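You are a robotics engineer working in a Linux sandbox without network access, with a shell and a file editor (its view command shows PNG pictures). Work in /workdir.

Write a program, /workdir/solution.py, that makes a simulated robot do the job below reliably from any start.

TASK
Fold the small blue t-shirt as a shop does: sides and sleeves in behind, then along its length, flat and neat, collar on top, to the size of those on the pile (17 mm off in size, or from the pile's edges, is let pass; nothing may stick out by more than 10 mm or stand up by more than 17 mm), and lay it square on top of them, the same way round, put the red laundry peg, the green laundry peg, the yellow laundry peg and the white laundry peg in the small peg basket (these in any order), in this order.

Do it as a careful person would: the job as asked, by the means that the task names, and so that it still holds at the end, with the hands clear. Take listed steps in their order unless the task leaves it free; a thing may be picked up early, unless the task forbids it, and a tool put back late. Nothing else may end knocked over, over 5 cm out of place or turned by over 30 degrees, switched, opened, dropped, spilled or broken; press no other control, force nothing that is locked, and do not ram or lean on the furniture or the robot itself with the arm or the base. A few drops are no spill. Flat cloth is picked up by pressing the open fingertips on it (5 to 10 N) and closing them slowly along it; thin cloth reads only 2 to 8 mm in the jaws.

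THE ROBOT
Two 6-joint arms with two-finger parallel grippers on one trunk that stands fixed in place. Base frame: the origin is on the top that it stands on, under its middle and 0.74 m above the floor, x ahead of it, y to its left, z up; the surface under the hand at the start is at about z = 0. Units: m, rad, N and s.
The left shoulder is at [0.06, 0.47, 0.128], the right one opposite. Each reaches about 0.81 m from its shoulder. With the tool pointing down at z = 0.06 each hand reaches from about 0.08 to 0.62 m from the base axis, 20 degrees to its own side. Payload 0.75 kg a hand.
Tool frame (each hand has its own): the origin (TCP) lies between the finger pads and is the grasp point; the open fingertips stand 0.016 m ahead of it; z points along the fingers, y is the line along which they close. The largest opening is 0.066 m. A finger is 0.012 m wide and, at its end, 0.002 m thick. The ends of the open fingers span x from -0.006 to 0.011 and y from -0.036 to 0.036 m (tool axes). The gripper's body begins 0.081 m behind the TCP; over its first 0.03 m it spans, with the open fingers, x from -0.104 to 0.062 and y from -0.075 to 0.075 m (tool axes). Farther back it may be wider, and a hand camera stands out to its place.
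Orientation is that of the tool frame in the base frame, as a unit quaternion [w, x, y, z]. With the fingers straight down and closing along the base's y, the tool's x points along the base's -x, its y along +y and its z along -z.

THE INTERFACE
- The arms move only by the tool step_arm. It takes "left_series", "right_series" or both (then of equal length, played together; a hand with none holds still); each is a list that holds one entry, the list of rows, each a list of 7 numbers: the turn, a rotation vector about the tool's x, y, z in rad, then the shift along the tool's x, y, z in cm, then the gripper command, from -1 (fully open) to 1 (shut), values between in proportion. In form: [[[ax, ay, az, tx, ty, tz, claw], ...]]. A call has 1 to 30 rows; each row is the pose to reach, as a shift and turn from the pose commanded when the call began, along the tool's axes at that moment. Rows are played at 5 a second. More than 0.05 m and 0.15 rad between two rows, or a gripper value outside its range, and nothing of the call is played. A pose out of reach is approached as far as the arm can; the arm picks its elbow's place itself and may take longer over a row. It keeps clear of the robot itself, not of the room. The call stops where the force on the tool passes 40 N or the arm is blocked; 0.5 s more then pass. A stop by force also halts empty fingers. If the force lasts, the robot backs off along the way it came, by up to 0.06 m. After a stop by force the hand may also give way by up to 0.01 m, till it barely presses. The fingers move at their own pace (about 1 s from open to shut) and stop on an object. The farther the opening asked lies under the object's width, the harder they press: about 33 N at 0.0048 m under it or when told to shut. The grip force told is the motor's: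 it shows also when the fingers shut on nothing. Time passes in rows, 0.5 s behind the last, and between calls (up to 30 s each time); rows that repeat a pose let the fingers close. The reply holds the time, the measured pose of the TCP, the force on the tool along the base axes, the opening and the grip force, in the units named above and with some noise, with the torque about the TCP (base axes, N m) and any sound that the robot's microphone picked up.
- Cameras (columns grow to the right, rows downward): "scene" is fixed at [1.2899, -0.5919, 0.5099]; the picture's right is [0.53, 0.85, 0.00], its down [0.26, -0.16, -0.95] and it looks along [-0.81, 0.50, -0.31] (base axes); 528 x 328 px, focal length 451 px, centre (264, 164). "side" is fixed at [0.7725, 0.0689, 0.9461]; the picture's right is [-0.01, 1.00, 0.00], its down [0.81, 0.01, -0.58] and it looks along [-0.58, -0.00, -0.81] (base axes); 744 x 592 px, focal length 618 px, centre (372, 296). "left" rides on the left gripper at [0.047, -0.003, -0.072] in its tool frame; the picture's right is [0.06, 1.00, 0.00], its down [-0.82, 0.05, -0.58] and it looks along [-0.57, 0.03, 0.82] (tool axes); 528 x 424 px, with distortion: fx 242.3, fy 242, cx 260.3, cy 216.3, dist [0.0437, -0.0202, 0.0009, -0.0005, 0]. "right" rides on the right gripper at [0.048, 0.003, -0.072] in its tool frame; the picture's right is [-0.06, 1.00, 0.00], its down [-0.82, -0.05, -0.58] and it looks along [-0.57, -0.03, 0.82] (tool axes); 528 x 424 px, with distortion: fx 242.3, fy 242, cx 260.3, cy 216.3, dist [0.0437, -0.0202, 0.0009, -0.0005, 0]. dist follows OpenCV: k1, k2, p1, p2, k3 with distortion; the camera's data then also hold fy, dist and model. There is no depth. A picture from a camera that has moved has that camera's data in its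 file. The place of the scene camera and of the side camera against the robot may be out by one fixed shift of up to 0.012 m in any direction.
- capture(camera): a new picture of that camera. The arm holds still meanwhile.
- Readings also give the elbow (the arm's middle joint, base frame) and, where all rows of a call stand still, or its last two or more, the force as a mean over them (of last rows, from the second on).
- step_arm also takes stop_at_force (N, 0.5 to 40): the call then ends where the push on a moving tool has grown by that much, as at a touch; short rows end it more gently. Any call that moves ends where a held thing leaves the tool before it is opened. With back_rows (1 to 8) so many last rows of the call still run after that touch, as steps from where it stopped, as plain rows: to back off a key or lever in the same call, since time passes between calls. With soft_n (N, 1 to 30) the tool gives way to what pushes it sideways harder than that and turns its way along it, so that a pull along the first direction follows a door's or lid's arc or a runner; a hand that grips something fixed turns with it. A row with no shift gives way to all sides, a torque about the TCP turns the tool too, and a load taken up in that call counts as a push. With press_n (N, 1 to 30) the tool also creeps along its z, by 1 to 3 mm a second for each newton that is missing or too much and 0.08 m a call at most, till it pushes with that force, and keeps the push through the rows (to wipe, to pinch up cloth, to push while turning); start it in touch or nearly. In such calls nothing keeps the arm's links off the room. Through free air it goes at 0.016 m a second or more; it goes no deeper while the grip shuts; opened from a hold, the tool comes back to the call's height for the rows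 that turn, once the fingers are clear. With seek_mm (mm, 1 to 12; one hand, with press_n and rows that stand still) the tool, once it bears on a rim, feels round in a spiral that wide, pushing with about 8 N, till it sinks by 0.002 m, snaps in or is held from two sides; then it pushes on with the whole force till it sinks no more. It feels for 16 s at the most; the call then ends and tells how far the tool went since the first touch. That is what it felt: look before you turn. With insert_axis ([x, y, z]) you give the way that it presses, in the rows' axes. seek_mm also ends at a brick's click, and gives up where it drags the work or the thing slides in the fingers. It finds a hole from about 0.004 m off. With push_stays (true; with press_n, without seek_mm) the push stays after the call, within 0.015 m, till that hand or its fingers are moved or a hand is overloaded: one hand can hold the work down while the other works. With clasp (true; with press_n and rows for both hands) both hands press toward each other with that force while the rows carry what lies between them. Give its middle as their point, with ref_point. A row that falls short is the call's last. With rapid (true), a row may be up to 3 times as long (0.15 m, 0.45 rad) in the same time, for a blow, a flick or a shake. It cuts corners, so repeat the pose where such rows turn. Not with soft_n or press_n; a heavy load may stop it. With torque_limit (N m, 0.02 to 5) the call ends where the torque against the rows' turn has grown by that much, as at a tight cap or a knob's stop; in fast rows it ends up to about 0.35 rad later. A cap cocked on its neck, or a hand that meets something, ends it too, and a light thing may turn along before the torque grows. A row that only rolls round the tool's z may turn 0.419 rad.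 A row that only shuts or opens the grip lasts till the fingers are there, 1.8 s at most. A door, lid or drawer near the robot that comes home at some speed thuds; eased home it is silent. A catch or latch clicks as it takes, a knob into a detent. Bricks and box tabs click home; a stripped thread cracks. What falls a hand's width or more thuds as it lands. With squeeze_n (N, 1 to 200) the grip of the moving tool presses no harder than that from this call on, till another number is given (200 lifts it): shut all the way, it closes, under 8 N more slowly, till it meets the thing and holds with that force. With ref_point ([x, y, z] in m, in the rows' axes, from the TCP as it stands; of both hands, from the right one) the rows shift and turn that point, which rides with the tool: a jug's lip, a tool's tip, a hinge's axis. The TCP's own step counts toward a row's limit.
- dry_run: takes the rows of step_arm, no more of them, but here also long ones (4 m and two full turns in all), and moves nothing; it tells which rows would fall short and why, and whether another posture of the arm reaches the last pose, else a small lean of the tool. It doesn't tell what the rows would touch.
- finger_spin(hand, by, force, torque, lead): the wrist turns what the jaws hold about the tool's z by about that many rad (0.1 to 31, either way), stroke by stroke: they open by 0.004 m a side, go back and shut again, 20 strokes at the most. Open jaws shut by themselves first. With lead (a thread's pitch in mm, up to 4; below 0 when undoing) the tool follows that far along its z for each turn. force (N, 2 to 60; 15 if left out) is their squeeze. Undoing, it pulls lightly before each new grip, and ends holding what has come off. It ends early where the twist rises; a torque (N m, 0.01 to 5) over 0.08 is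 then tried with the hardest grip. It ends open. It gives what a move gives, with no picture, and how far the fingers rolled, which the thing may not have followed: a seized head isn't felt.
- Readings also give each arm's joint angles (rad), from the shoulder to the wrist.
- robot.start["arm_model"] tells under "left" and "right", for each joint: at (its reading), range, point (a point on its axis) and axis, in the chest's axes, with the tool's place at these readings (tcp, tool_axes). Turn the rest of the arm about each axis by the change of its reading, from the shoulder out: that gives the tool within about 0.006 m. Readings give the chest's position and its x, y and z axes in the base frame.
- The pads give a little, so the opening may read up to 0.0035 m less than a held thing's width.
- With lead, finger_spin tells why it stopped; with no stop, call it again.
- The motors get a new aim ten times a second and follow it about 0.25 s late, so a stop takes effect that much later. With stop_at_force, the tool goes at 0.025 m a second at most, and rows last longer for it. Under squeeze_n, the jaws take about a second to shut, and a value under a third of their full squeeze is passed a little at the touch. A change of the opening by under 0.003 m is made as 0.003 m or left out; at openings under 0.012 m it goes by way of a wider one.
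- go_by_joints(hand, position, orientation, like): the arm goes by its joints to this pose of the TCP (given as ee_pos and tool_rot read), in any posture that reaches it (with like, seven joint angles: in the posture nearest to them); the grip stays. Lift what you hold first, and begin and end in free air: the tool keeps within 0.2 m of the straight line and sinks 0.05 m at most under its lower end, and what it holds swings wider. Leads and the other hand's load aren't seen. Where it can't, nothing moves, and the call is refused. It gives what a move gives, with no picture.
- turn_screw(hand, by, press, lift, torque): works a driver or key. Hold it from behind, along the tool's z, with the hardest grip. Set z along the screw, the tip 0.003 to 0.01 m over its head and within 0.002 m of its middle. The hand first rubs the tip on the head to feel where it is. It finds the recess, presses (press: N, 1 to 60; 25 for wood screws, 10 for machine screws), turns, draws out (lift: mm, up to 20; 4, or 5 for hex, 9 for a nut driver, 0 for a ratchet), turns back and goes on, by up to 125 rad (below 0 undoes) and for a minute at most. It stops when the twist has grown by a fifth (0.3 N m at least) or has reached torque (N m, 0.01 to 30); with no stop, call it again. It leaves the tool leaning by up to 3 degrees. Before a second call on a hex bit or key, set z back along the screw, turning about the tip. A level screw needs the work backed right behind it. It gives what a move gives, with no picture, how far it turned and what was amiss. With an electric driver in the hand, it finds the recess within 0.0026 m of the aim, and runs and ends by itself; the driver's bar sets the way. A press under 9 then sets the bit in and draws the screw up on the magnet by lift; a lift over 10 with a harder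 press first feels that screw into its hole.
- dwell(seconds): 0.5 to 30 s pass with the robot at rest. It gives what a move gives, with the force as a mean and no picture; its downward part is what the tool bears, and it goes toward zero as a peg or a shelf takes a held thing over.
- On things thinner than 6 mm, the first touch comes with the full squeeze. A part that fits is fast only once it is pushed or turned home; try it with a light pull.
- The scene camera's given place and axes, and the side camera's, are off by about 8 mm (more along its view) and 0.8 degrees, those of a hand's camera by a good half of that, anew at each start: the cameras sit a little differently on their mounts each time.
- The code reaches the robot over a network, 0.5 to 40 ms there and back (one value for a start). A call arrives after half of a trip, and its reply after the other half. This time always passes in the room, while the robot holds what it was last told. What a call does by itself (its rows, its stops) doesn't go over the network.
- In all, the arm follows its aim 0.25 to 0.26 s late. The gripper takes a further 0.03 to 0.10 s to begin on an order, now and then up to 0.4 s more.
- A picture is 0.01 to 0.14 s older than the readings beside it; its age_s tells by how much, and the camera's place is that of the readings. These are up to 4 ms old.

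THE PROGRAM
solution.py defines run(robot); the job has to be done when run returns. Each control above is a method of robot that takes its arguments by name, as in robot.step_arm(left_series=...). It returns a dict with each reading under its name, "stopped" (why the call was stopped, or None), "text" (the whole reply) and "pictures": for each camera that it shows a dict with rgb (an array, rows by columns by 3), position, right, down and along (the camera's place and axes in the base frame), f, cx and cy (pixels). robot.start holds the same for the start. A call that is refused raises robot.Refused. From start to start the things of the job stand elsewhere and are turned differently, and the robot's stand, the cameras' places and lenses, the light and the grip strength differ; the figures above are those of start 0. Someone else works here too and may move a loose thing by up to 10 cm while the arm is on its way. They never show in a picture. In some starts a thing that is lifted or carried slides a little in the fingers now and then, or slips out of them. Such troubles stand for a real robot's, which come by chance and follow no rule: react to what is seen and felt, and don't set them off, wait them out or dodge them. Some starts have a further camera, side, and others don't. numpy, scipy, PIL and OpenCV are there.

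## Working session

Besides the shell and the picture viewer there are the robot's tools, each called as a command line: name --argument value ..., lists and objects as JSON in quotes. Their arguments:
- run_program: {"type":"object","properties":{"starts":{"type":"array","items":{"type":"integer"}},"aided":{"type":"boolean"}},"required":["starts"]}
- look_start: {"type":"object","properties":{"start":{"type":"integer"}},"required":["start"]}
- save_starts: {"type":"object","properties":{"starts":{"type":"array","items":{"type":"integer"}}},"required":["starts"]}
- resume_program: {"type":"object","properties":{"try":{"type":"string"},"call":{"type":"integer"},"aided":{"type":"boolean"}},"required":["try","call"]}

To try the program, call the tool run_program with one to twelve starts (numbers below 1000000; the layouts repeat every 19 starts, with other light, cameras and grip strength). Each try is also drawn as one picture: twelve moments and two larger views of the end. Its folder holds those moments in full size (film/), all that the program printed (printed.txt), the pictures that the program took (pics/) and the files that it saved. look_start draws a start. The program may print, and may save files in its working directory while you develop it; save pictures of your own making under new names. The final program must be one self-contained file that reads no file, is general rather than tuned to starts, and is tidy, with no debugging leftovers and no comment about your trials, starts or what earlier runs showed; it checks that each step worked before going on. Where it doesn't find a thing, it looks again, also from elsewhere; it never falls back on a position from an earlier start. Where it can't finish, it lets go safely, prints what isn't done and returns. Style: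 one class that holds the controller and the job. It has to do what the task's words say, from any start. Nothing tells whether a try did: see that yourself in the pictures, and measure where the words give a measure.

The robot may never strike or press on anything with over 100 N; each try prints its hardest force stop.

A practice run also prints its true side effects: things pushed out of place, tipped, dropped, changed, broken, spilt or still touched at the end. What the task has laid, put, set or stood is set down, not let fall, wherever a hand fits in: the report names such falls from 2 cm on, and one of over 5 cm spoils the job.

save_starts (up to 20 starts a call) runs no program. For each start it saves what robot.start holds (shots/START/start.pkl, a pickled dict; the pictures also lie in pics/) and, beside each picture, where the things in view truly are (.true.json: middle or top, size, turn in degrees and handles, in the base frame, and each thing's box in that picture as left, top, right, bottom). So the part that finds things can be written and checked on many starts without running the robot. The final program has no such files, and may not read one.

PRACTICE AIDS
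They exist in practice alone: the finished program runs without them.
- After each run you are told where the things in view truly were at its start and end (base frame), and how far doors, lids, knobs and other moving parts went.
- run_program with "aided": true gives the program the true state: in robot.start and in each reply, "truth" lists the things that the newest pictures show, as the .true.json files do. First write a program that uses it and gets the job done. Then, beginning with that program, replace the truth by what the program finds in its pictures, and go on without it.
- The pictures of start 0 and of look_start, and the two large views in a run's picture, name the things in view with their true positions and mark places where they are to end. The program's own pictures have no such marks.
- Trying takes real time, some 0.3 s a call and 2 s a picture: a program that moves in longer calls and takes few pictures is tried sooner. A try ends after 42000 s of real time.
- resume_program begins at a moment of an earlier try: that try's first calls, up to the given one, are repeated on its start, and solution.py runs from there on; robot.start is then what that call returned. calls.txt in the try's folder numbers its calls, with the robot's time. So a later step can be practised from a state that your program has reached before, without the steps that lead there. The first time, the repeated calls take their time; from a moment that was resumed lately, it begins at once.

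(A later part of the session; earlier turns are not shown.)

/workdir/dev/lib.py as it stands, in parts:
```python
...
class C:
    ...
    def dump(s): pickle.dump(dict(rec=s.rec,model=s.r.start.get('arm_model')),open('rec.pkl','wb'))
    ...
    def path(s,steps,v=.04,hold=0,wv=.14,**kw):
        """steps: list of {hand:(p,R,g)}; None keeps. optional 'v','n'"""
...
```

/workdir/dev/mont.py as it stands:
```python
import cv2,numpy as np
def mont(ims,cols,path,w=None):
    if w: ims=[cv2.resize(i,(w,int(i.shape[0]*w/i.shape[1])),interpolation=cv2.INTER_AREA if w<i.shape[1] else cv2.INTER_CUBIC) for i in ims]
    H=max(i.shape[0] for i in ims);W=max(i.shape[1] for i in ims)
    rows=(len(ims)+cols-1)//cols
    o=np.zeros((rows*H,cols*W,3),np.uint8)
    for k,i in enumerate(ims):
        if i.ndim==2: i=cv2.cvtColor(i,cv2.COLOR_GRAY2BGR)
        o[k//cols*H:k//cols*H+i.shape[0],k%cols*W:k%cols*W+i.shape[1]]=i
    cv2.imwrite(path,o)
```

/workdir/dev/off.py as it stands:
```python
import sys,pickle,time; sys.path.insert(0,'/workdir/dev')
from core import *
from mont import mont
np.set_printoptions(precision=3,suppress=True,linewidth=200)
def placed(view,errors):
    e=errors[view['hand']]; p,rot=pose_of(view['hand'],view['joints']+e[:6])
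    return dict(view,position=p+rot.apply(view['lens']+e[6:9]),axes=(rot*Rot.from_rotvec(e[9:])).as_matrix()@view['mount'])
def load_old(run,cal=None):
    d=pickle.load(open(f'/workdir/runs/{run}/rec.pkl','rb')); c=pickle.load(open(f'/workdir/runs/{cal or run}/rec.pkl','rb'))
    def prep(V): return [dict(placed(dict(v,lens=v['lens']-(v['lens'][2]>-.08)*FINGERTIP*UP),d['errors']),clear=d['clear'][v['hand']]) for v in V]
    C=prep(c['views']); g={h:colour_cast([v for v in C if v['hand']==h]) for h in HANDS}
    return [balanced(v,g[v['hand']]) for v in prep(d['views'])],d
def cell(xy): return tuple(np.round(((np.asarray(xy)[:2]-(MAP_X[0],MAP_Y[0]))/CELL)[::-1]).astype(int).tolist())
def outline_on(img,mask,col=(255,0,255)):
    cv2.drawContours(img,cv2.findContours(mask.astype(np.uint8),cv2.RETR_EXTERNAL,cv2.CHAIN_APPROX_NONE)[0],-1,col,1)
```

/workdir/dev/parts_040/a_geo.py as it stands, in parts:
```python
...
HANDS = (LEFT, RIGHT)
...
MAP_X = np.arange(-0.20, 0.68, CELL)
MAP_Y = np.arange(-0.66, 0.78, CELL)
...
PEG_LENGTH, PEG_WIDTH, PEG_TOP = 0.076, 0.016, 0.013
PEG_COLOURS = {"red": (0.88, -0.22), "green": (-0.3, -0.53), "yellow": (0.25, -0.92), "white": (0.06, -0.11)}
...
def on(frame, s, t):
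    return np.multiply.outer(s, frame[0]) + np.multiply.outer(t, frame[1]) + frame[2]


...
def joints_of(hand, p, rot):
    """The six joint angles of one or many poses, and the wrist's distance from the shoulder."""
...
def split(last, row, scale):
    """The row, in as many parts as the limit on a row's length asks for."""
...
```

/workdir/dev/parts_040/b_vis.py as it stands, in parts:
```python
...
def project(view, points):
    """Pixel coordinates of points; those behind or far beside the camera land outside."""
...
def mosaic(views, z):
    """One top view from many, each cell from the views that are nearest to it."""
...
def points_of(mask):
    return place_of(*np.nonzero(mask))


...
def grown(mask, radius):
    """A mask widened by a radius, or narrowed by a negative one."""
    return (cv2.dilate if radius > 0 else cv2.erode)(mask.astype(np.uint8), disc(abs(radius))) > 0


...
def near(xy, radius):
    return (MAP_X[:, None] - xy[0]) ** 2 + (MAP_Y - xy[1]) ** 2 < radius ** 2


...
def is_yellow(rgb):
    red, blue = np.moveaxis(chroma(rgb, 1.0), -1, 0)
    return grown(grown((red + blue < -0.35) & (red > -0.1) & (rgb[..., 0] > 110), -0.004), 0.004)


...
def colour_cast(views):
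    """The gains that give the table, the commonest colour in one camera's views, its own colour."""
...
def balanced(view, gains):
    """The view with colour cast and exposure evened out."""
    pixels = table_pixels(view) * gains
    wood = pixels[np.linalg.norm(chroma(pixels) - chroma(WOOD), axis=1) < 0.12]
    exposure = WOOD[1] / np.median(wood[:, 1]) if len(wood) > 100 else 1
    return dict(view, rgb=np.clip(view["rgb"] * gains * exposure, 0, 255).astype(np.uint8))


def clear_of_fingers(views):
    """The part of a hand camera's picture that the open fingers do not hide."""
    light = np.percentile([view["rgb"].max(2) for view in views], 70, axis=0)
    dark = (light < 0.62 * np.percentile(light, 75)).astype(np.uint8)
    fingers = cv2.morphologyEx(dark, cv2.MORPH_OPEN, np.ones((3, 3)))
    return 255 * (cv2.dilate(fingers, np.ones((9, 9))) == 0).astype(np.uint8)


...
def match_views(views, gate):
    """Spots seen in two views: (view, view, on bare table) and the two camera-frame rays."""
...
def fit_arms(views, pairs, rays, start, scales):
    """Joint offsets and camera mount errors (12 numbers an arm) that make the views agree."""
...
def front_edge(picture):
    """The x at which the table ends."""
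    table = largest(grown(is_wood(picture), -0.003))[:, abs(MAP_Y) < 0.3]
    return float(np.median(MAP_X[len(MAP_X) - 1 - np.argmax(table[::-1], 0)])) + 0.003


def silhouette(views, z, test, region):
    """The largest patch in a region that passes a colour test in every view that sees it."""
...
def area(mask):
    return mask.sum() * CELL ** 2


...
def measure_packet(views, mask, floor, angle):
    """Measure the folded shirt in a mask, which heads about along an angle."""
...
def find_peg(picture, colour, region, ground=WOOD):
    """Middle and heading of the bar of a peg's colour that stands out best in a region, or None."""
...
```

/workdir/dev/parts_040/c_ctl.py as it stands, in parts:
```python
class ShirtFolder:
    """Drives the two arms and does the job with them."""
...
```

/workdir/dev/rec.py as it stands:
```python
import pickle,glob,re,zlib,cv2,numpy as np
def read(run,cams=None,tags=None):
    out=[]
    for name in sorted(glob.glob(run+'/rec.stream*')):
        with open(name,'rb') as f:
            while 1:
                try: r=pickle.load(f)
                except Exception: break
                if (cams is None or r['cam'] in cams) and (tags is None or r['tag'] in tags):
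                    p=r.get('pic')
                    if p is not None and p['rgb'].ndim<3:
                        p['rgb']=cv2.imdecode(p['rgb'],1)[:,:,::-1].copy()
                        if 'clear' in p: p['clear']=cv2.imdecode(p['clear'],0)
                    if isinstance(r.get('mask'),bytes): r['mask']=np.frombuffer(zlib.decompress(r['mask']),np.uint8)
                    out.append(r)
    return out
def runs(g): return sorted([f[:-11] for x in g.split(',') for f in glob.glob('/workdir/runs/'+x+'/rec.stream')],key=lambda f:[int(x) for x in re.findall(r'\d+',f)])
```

```bash
cd /workdir; sed -i "s|^    n=int(run.split('start')\[1\]); F=|    n=int(run.split('start')[1])\n    if n not in TRUE: continue\n    F=|" dev/pure.py; sed -i "s|'out %.0f up %.0f top %.0f'%(1000\*pk.sticks_out,|'out %.0f ledge %.0f up %.0f top %.0f'%(1000*pk.sticks_out,1000*pk.ledge,|" dev/pure.py; timeout 570 python3 dev/pure.py '040*' 2>&1 | tail -20
```

```text
174 size [235 188] edges [-1  4 -5  3] turn -1.1 out 6 ledge 8 up 8 top 28 ok | end vs true pile: size [232 189] edges [ 5 -3 -6  4] turn 0.3
175 size [233 191] edges [ 0  2 -3  3] turn -1.1 out 7 ledge 7 up 11 top 30 ok | end vs true pile: size [232 191] edges [-2  4  0  0] turn -0.9
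177 size [232 196] edges [-3  5  0  6] turn -1.5 out 9 ledge 2 up 9 top 30 ok | end vs true pile: size [229 194] edges [-3  2  0  4] turn -0.9
178 size [219 190] edges [-8 -3  2 -3] turn 0.9 out 5 ledge 3 up 11 top 33 ok | end vs true pile: size [218 188] edges [-4 -9  7 -9] turn 2.4
179 size [233 185] edges [-1  1 -5  0] turn -1.4 out 6 ledge 6 up 9 top 33 ok | end vs true pile: size [231 185] edges [-4  4 -5 -1] turn -0.0
180 size [229 191] edges [-3  0 -5  5] turn -1.4 out 6 ledge 3 up 9 top 33 ok | end vs true pile: size [228 191] edges [-9  6  1 -1] turn -0.5
181 size [229 189] edges [-5  0 -5  4] turn -2.0 out 8 ledge 7 up 8 top 32 ok | end vs true pile: size [228 189] edges [ 0 -4 -6  5] turn -0.7
182 size [235 196] edges [-1  6  2  3] turn -0.7 out 8 ledge 10 up 9 top 32 its halves are not in line | end vs true pile: size [234 195] edges [ 3  1 -3  7] turn -0.4
183 size [228 182] edges [ 0 -2 -7 -1] turn -0.5 out 5 ledge 8 up 6 top 30 ok | end vs true pile: size [226 185] edges [-5  1 -2 -4] turn -0.2
184 size [232 199] edges [0 2 1 7] turn -1.1 out 7 ledge 9 up 11 top 33 ok | end vs true pile: size [231 202] edges [-7  7  3  8] turn -0.0
185 size [229 192] edges [-1  0  5 -3] turn 0.9 out 8 ledge 3 up 9 top 30 ok | end vs true pile: size [227 190] edges [ 6 -8  5 -4] turn 2.6
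```

View /workdir/dev/a.png

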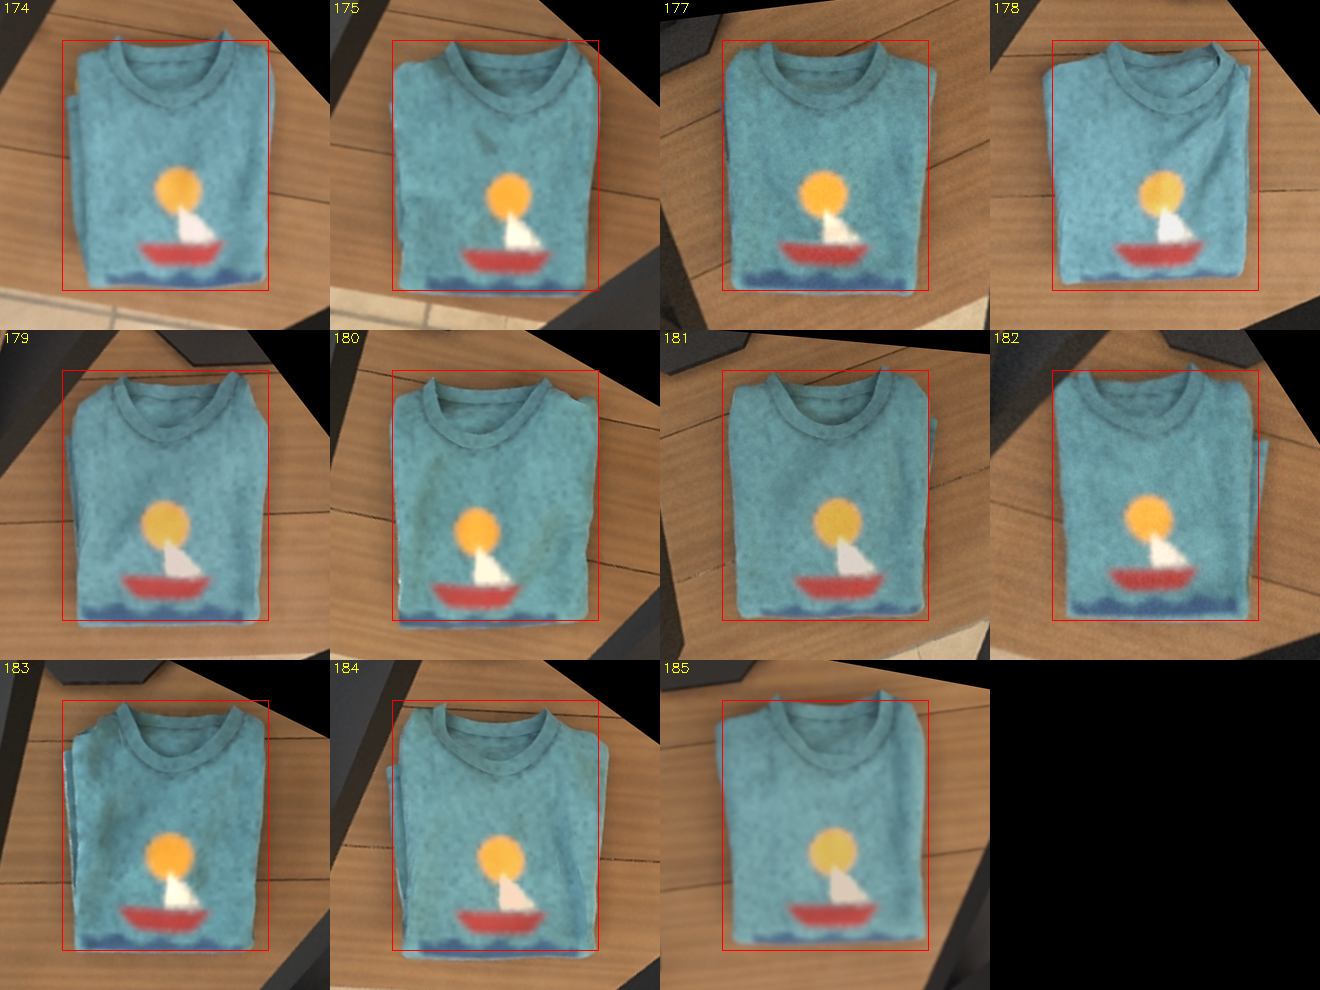

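```bash
cd /workdir; cat > dev/pl.py <<'E'
# pl.py : helpers to reload the pictures of an unaided run
import sys,json,glob,re,pickle,os; sys.path.insert(0,'/workdir/dev')
from off import *
import rec as REC
_f='/workdir/dev/refcam.pkl'
if not os.path.exists(_f): pickle.dump({v['hand']:{k:v[k] for k in('lens','mount')} for v in [r['pic'] for r in REC.read('/workdir/runs/038_start160',('view',))][:12]},open(_f,'wb'))
ref=pickle.load(open(_f,'rb'))
def load(f):
    d=json.load(open(f[:-3]+'json')); h=f.split('_')[-1][:-4]; axes=np.array([d[k] for k in('right','down','along')]).T
    rot=Rot.from_matrix(axes@ref[h]['mount'].T); p=np.array(d['position'])-rot.apply(ref[h]['lens'])
    return dict({k:d[k] for k in('f','fy','cx','cy','dist')},rgb=cv2.imread(f)[:,:,::-1].copy(),hand=h,joints=joints_of(h,p,rot)[0],lens=ref[h]['lens'],mount=ref[h]['mount'])
class Run:
    def __init__(s,name):
        s.dir=run=name if name[0]=='/' else '/workdir/runs/'+name
        s.F=F=sorted([f for f in glob.glob(run+'/pics/*.png') if re.search(r'/\d+_(left|right).png',f) and '/000_' not in f],key=lambda f:int(os.path.basename(f).split('_')[0]))
        L=[l.split() for l in open(run+'/calls.txt') if 'capture' in l]; s.num=[int(l[0]) for l in L]; s.t=[float(l[1]) for l in L]
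        s.c=c=ShirtFolder.__new__(ShirtFolder); c.errors={h:np.zeros(12) for h in HANDS}; c.clear={}; c.gains={}
        if os.path.exists(run+'/cal.pkl'): c.errors,c.clear,c.gains=pickle.load(open(run+'/cal.pkl','rb'))
        else:
            V=[load(f) for f in F[:24]]
            for h in HANDS: c.clear[h]=clear_of_fingers([v for v in V if v['hand']==h]); c.gains[h]=colour_cast([c.placed(v) for v in V if v['hand']==h])
            V=[balanced(c.placed(v),c.gains[v['hand']]) for v in V]; e=np.zeros(24)
            for gate,scales in ((0.11,(40,20,10,5,3,2,2)),(0.04,(3,2,1.5,1,1,1))):
                e,_=fit_arms(V,*match_views([c.placed(v) for v in V],gate),e,scales); c.errors=dict(zip(HANDS,e.reshape(2,12)))
            pickle.dump((c.errors,c.clear,c.gains),open(run+'/cal.pkl','wb'))
    def view(s,i):
        v=load(s.F[i]); return balanced(s.c.placed(v),s.c.gains[v['hand']])
    def views(s,I): return [s.view(i) for i in I]
    def surveys(s): return [(i,i+1) for i in range(24,len(s.F)-1) if 'left' in s.F[i] and 'right' in s.F[i+1] and s.num[i+1]==s.num[i]+1]
    def groups(s):
        G=[]
        for i,f in enumerate(s.F):
            if 'left' in f and i>=24:
                if G and G[-1][-1]==i-1 and s.num[i]-s.num[i-1]<=2: G[-1].append(i)
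                else: G.append([i])
        return [g for g in G if len(g)>1]
    def front(s):
        f=s.dir+'/front.pkl'
        if not os.path.exists(f): pickle.dump(front_edge(mosaic(s.views(range(24)),0)),open(f,'wb'))
        return pickle.load(open(f,'rb'))
E
cat > dev/t42.py <<'E'
from pl import *
r=Run('040_start176'); fr=r.front(); table=(MAP_X[:,None]<fr+.03)&(MAP_Y>-.56); ims=[]
for s in r.surveys()[1:5]:
    pic=mosaic(r.views(s),PEG_TOP); pile=grown(is_yellow(pic)&(MAP_Y>.15),.02); region=table&(MAP_Y<.25)&~near((0,0),.07)&~pile
    im=pic[:,:,::-1].copy()
    for c in PEG_COLOURS:
        f=find_peg(pic,c,region); print(r.t[s[0]],c,f)
        if f: cv2.circle(im,cell(f[0]),30,(255,0,255),1)
    ims.append(im[130:520,50:650])
mont(ims,2,'/workdir/dev/b.png')
E
cd dev; python3 t42.py
```

```text
101.2 red (array([ 0.324, -0.476]), np.float64(142.14579644045344))
101.2 green (array([ 0.412, -0.401]), np.float64(152.64166259024879))
101.2 yellow (array([ 0.271, -0.33 ]), np.float64(94.14403014491482))
101.2 white (array([0.297, 0.102]), np.float64(54.219286127614566))
135.3 red (array([ 0.324, -0.476]), np.float64(142.31912517550938))
135.3 green (array([ 0.412, -0.402]), np.float64(153.60774402534682))
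135.3 yellow (array([ 0.388, -0.472]), np.float64(91.25185847548975))
135.3 white (array([ 0.41 , -0.296]), np.float64(113.25311262081193))
159.2 red (array([ 0.324, -0.476]), np.float64(142.43453326588798))
159.2 green (array([ 0.412, -0.402]), np.float64(153.6641868882366))
159.2 yellow (array([ 0.388, -0.47 ]), np.float64(92.49390589249816))
159.2 white (array([0.294, 0.005]), np.float64(-169.43718556484836))
168.4 red (array([ 0.324, -0.476]), np.float64(142.73773559391603))
168.4 green (array([ 0.412, -0.401]), np.float64(153.31560526851152))
168.4 yellow (array([ 0.388, -0.469]), np.float64(91.42765621391267))
168.4 white (array([0.295, 0.006]), np.float64(-170.09824668569806))
```

View /workdir/dev/b.png

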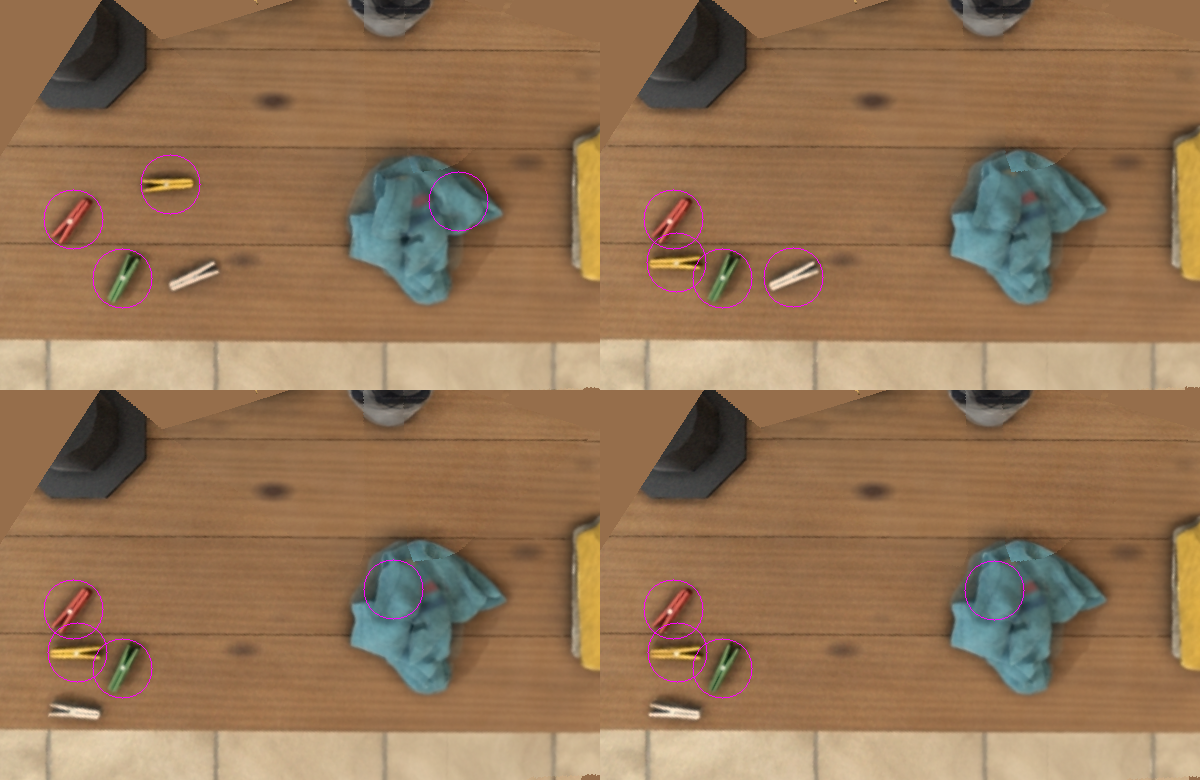

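```bash
cd /workdir; cat > dev/t43.py <<'E'
# t43.py runs : every packet inspection (table and stack) of unaided runs; cached in packs.pkl
from pl import *
ALL=np.ones((len(MAP_X),len(MAP_Y)),bool)
for run in sorted(f for g in sys.argv[1].split(',') for f in glob.glob('/workdir/runs/'+g)):
    if not os.path.exists(run+'/packs.pkl'):
        r=Run(run); out=[]
        for g in r.groups():
            if len(g)!=4: continue
            V=r.views(g)
            if abs(V[0]['position'][1])>.12: continue
            m=silhouette(V,.015,is_blue,ALL)
            if area(m)<.02: continue
            fl=0 if points_of(m).mean(0)[0]<.3 else .042
            m=silhouette(V,fl+.015,is_blue,ALL)
            try: pk=measure_packet(V,m,fl,0)
            except Exception as e: continue
            size=260;k=size/.28; s_,t_=np.meshgrid((np.arange(size)-size/2)/k,(np.arange(size)-size/2)/k,indexing='ij'); P=np.dstack([on(pk.frame,s_,t_),np.full(s_.shape,fl+.015)]).astype(np.float32)
            im=cv2.remap(V[0]['rgb'],project(V[0],P),None,cv2.INTER_CUBIC)[:,:,::-1].copy()
            out.append(dict(t=r.t[g[0]],g=g,floor=fl,frame=pk.frame,size=pk.size,out=pk.sticks_out,ledge=pk.ledge,up=np.nanmax(pk.heights)-np.nanmedian(pk.heights),print_up=pk.print_up,im=im,points=points_of(m)))
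        pickle.dump(out,open(run+'/packs.pkl','wb'))
    for d in pickle.load(open(run+'/packs.pkl','rb')):
        print(run[-3:],'%5.0f'%d['t'],'stack' if d['floor'] else 'table',np.round(d['size']*1000).astype(int),'out %2.0f ledge %2.0f up %2.0f'%(1000*d['out'],1000*d['ledge'],1000*d['up']),'' if d['print_up'] else 'NOPRINT',flush=True)
E
cd dev; (timeout 560 python3 t43.py '040_start17*' > /tmp/o1.txt 2>&1 &) ; timeout 560 python3 t43.py '040_start18*' > /tmp/o2.txt 2>&1; sleep 5; cat /tmp/o1.txt /tmp/o2.txt | awk '{k=$1" "$3; if(k==p){printf " | %s", substr($0,17)} else {printf "\n%s",$0}; p=k}'
```

```text
174   446 table [234 181] out  2 ledge 16 up 13  | [236 181] out  3 ledge 13 up  9  | [235 182] out  2 ledge 13 up  9  | [235 182] out  2 ledge 14 up  9  | [236 181] out  2 ledge 13 up  9 
174   680 stack [235 188] out  5 ledge  8 up 13  | [235 188] out  6 ledge  8 up  8 
175   550 table [233 184] out  3 ledge 11 up 10 NOPRINT | [233 184] out  2 ledge 10 up  8 NOPRINT | [231 176] out  2 ledge  4 up 12  | [230 176] out  2 ledge  4 up  9  | [230 176] out  3 ledge  6 up  8  | [231 177] out  3 ledge  6 up  9 
175  1188 stack [234 190] out  5 ledge  6 up 18  | [233 191] out  7 ledge  7 up 11 
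177   437 table [228 176] out  1 ledge  2 up 10  | [229 177] out  1 ledge  3 up  9  | [228 177] out  1 ledge  3 up  8 
177   632 stack [234 197] out  9 ledge  5 up 10  | [232 196] out  9 ledge  2 up  9 
178   385 table [217 181] out  2 ledge  5 up 21  | [217 182] out  1 ledge 13 up 13  | [218 182] out  2 ledge  7 up 12  | [218 182] out  2 ledge  7 up  9  | [218 182] out  2 ledge  7 up  9 
178   608 stack [220 188] out  5 ledge  5 up 15  | [219 190] out  5 ledge  3 up 12  | [220 189] out  5 ledge  7 up 10  | [219 190] out  5 ledge  3 up 11 
179   469 table [242 184] out  7 ledge 19 up 10  | [241 185] out  7 ledge 19 up  6  | [217 186] out  7 ledge 27 up  9  | [218 189] out  6 ledge 28 up  7  | [218 189] out  5 ledge 26 up  7  | [230 175] out  3 ledge 15 up 15  | [229 178] out  4 ledge 13 up 10  | [230 179] out  2 ledge 14 up  8  | [230 178] out  5 ledge 13 up  8 
179  1496 stack [230 181] out  7 ledge  6 up  9  | [233 185] out  6 ledge  6 up  9 
180   374 table [229 188] out 10 ledge 12 up 12  | [229 188] out 11 ledge 12 up  9  | [224 177] out  3 ledge  4 up 19  | [225 179] out  4 ledge  4 up  9  | [225 179] out  4 ledge  4 up  9 
180   847 stack [230 189] out  9 ledge  3 up 15  | [229 191] out  6 ledge  3 up  9 
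181   612 table [226 178] out  3 ledge 16 up 27  | [225 180] out  4 ledge 13 up 16  | [224 179] out  3 ledge 10 up  6  | [225 179] out  4 ledge 10 up  6 
181   826 stack [229 189] out  8 ledge  7 up  8 
182   357 table [237 179] out  5 ledge 15 up 12  | [238 182] out  7 ledge 13 up  6  | [236 182] out  4 ledge 13 up  6 
182   553 stack [239 191] out 10 ledge  5 up 21  | [238 195] out  7 ledge  4 up 16  | [237 193] out  7 ledge  4 up 15  | [238 193] out  7 ledge  4 up 15 
182  1125 table [230 187] out  3 ledge 16 up 13  | [232 189] out  4 ledge 17 up 10  | [232 189] out  3 ledge 20 up 10  | [232 189] out  3 ledge 20 up 10  | [231 190] out  5 ledge 22 up  8 
182  1369 stack [238 208] out 10 ledge 22 up 13  | [239 208] out  9 ledge 21 up 11 
182  2281 table [230 171] out  3 ledge  9 up 18  | [233 173] out  3 ledge  7 up 10  | [234 173] out  3 ledge  7 up  8  | [234 173] out  3 ledge  7 up  9 
182  2513 stack [237 186] out  8 ledge  4 up 12  | [236 187] out  5 ledge  5 up 10  | [236 187] out  6 ledge  7 up 36  | [236 187] out  5 ledge  6 up 36 
182  3486 table [235 185] out  8 ledge 15 up 19  | [234 188] out  9 ledge 16 up  9  | [234 188] out  8 ledge 15 up 10 
182  3679 stack [235 198] out 10 ledge 13 up 18  | [235 196] out  8 ledge 10 up  9 
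183   405 table [232 195] out  7 ledge 34 up 10  | [232 198] out  7 ledge 36 up  9  | [227 180] out  2 ledge  9 up 13  | [229 181] out  2 ledge  7 up 12  | [228 181] out  3 ledge  9 up  9  | [229 182] out  2 ledge  7 up 10  | [229 182] out  2 ledge  9 up  9 
183  1071 stack [234 193] out  7 ledge  5 up 15  | [233 196] out  7 ledge  3 up 11 
183  1845 table [233 181] out  6 ledge  9 up 15  | [232 182] out  7 ledge 10 up  8  | [232 183] out  7 ledge 10 up  9 
183  2042 stack [239 190] out  9 ledge  9 up  8 
183  2659 table [233 199] out 15 ledge 26 up 13  | [233 199] out 13 ledge 26 up  8  | [227 174] out  3 ledge 12 up 18  | [226 176] out  3 ledge 11 up 10  | [225 178] out  3 ledge 10 up  6  | [226 177] out  3 ledge 11 up  8 
183  3135 stack [229 183] out  5 ledge  9 up  9  | [228 182] out  5 ledge  8 up  6 
184   418 table [231 187] out  2 ledge 12 up 16  | [233 188] out  4 ledge 12 up  9  | [233 189] out  4 ledge 12 up  9 
184   611 stack [232 199] out  7 ledge  9 up 11 
185   368 table [228 180] out  8 ledge 12 up 24  | [231 180] out  5 ledge 12 up  9  | [231 181] out  5 ledge 12 up  8  | [232 181] out  5 ledge 12 up  8 
185   581 stack [232 193] out  9 ledge 13 up  9 
185  1274 table [222 177] out  3 ledge 14 up 20  | [223 178] out  3 ledge 11 up  9  | [224 178] out  3 ledge 10 up  6  | [224 178] out  2 ledge 11 up  6 
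185  1483 stack [228 192] out 10 ledge  4 up 15  | [228 192] out  8 ledge  4 up 12  | [229 192] out  8 ledge  3 up  9 
```

```bash
cd /workdir; cat > dev/t44.py <<'E'
# t44.py runs cols : last table (and stack) picture of each round
from pl import *
ims=[]
for run in sorted(f for g in sys.argv[1].split(',') for f in glob.glob('/workdir/runs/'+g)):
    D=pickle.load(open(run+'/packs.pkl','rb'))
    for i,d in enumerate(D):
        last=i==len(D)-1 or D[i+1]['floor']!=d['floor'] or D[i+1]['t']-d['t']>250
        if last and (len(sys.argv)<4 or (d['floor']>0)==(sys.argv[3]=='s')):
            im=d['im'].copy(); cv2.putText(im,f"{run[-3:]} {d['t']:.0f} {'S' if d['floor'] else 'T'} l{1000*d['ledge']:.0f} o{1000*d['out']:.0f} u{1000*d['up']:.0f}",(2,12),0,.45,(0,255,255),1); ims.append(im)
mont(ims,int(sys.argv[2]),'/workdir/dev/a.png')
E
cd dev; python3 t44.py '040_start175,040_start179,040_start180,040_start182,040_start183,040_start185' 6
```

```text
(no output)
```

View /workdir/dev/a.png

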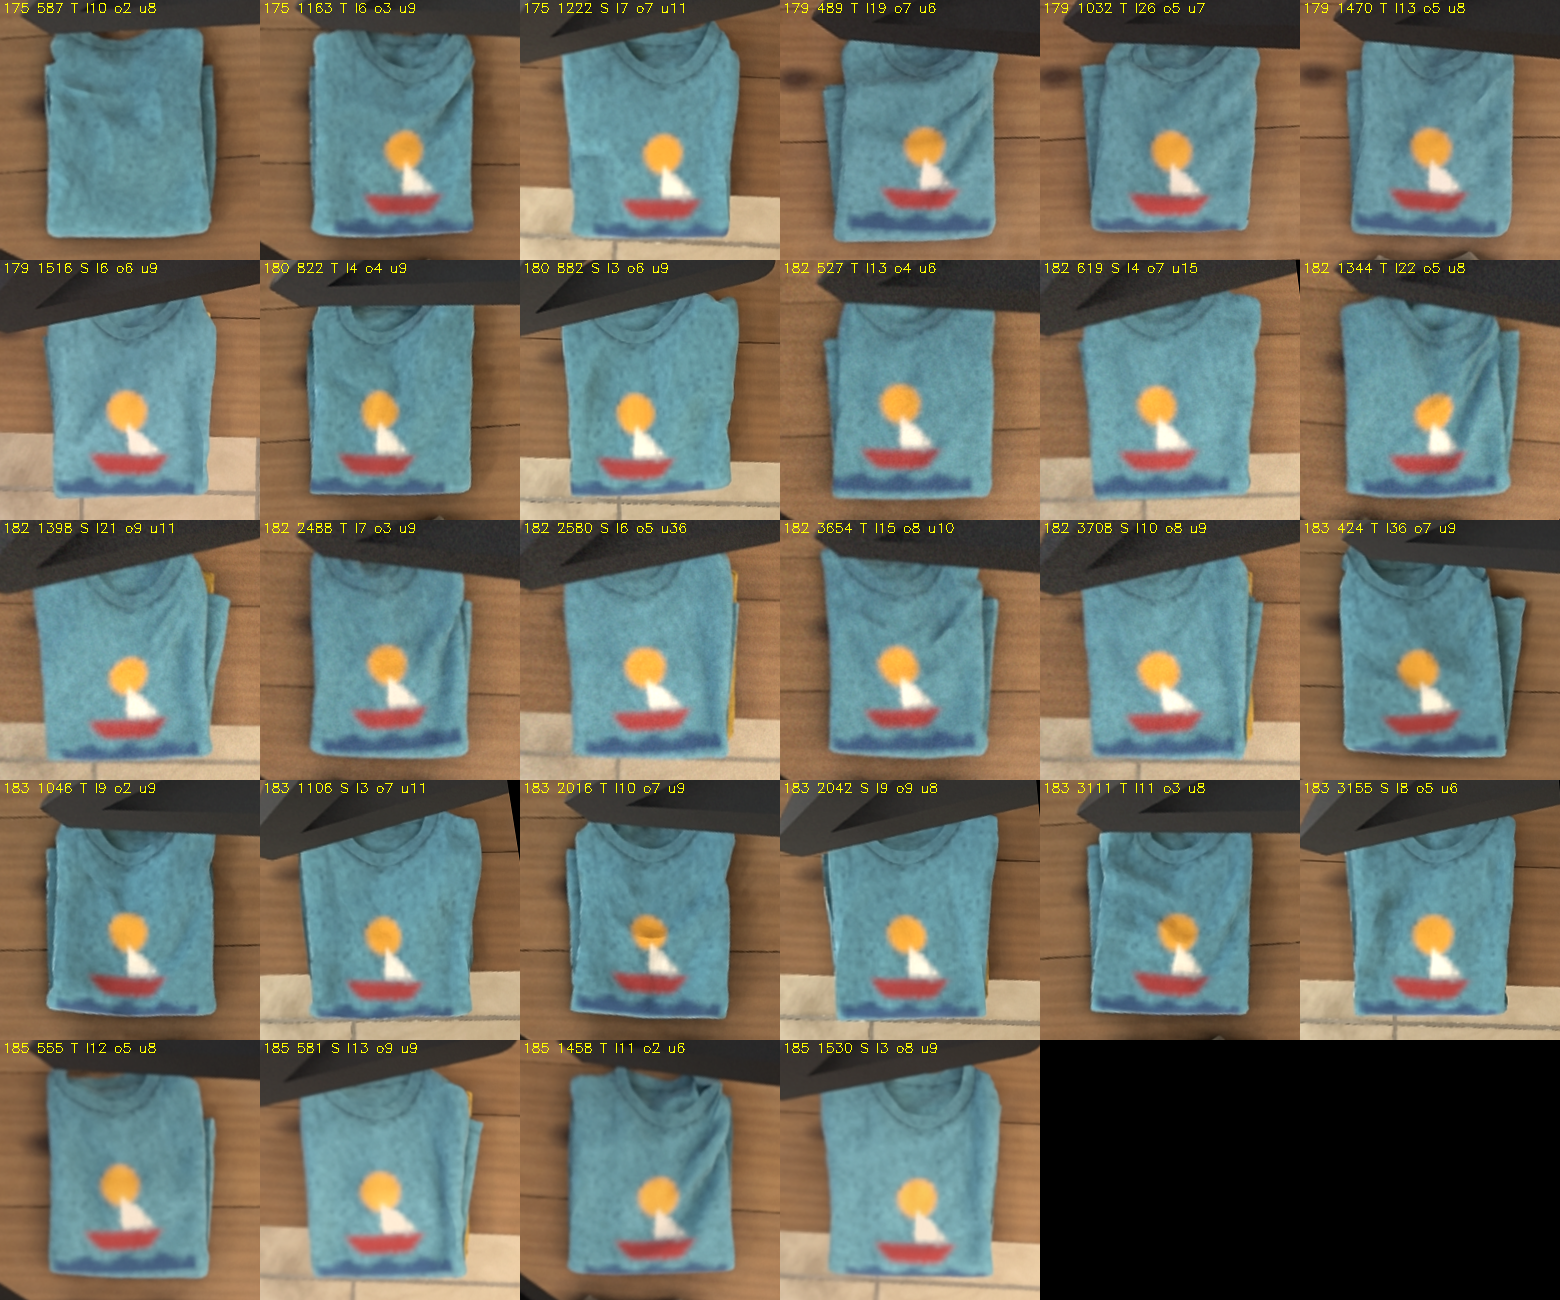

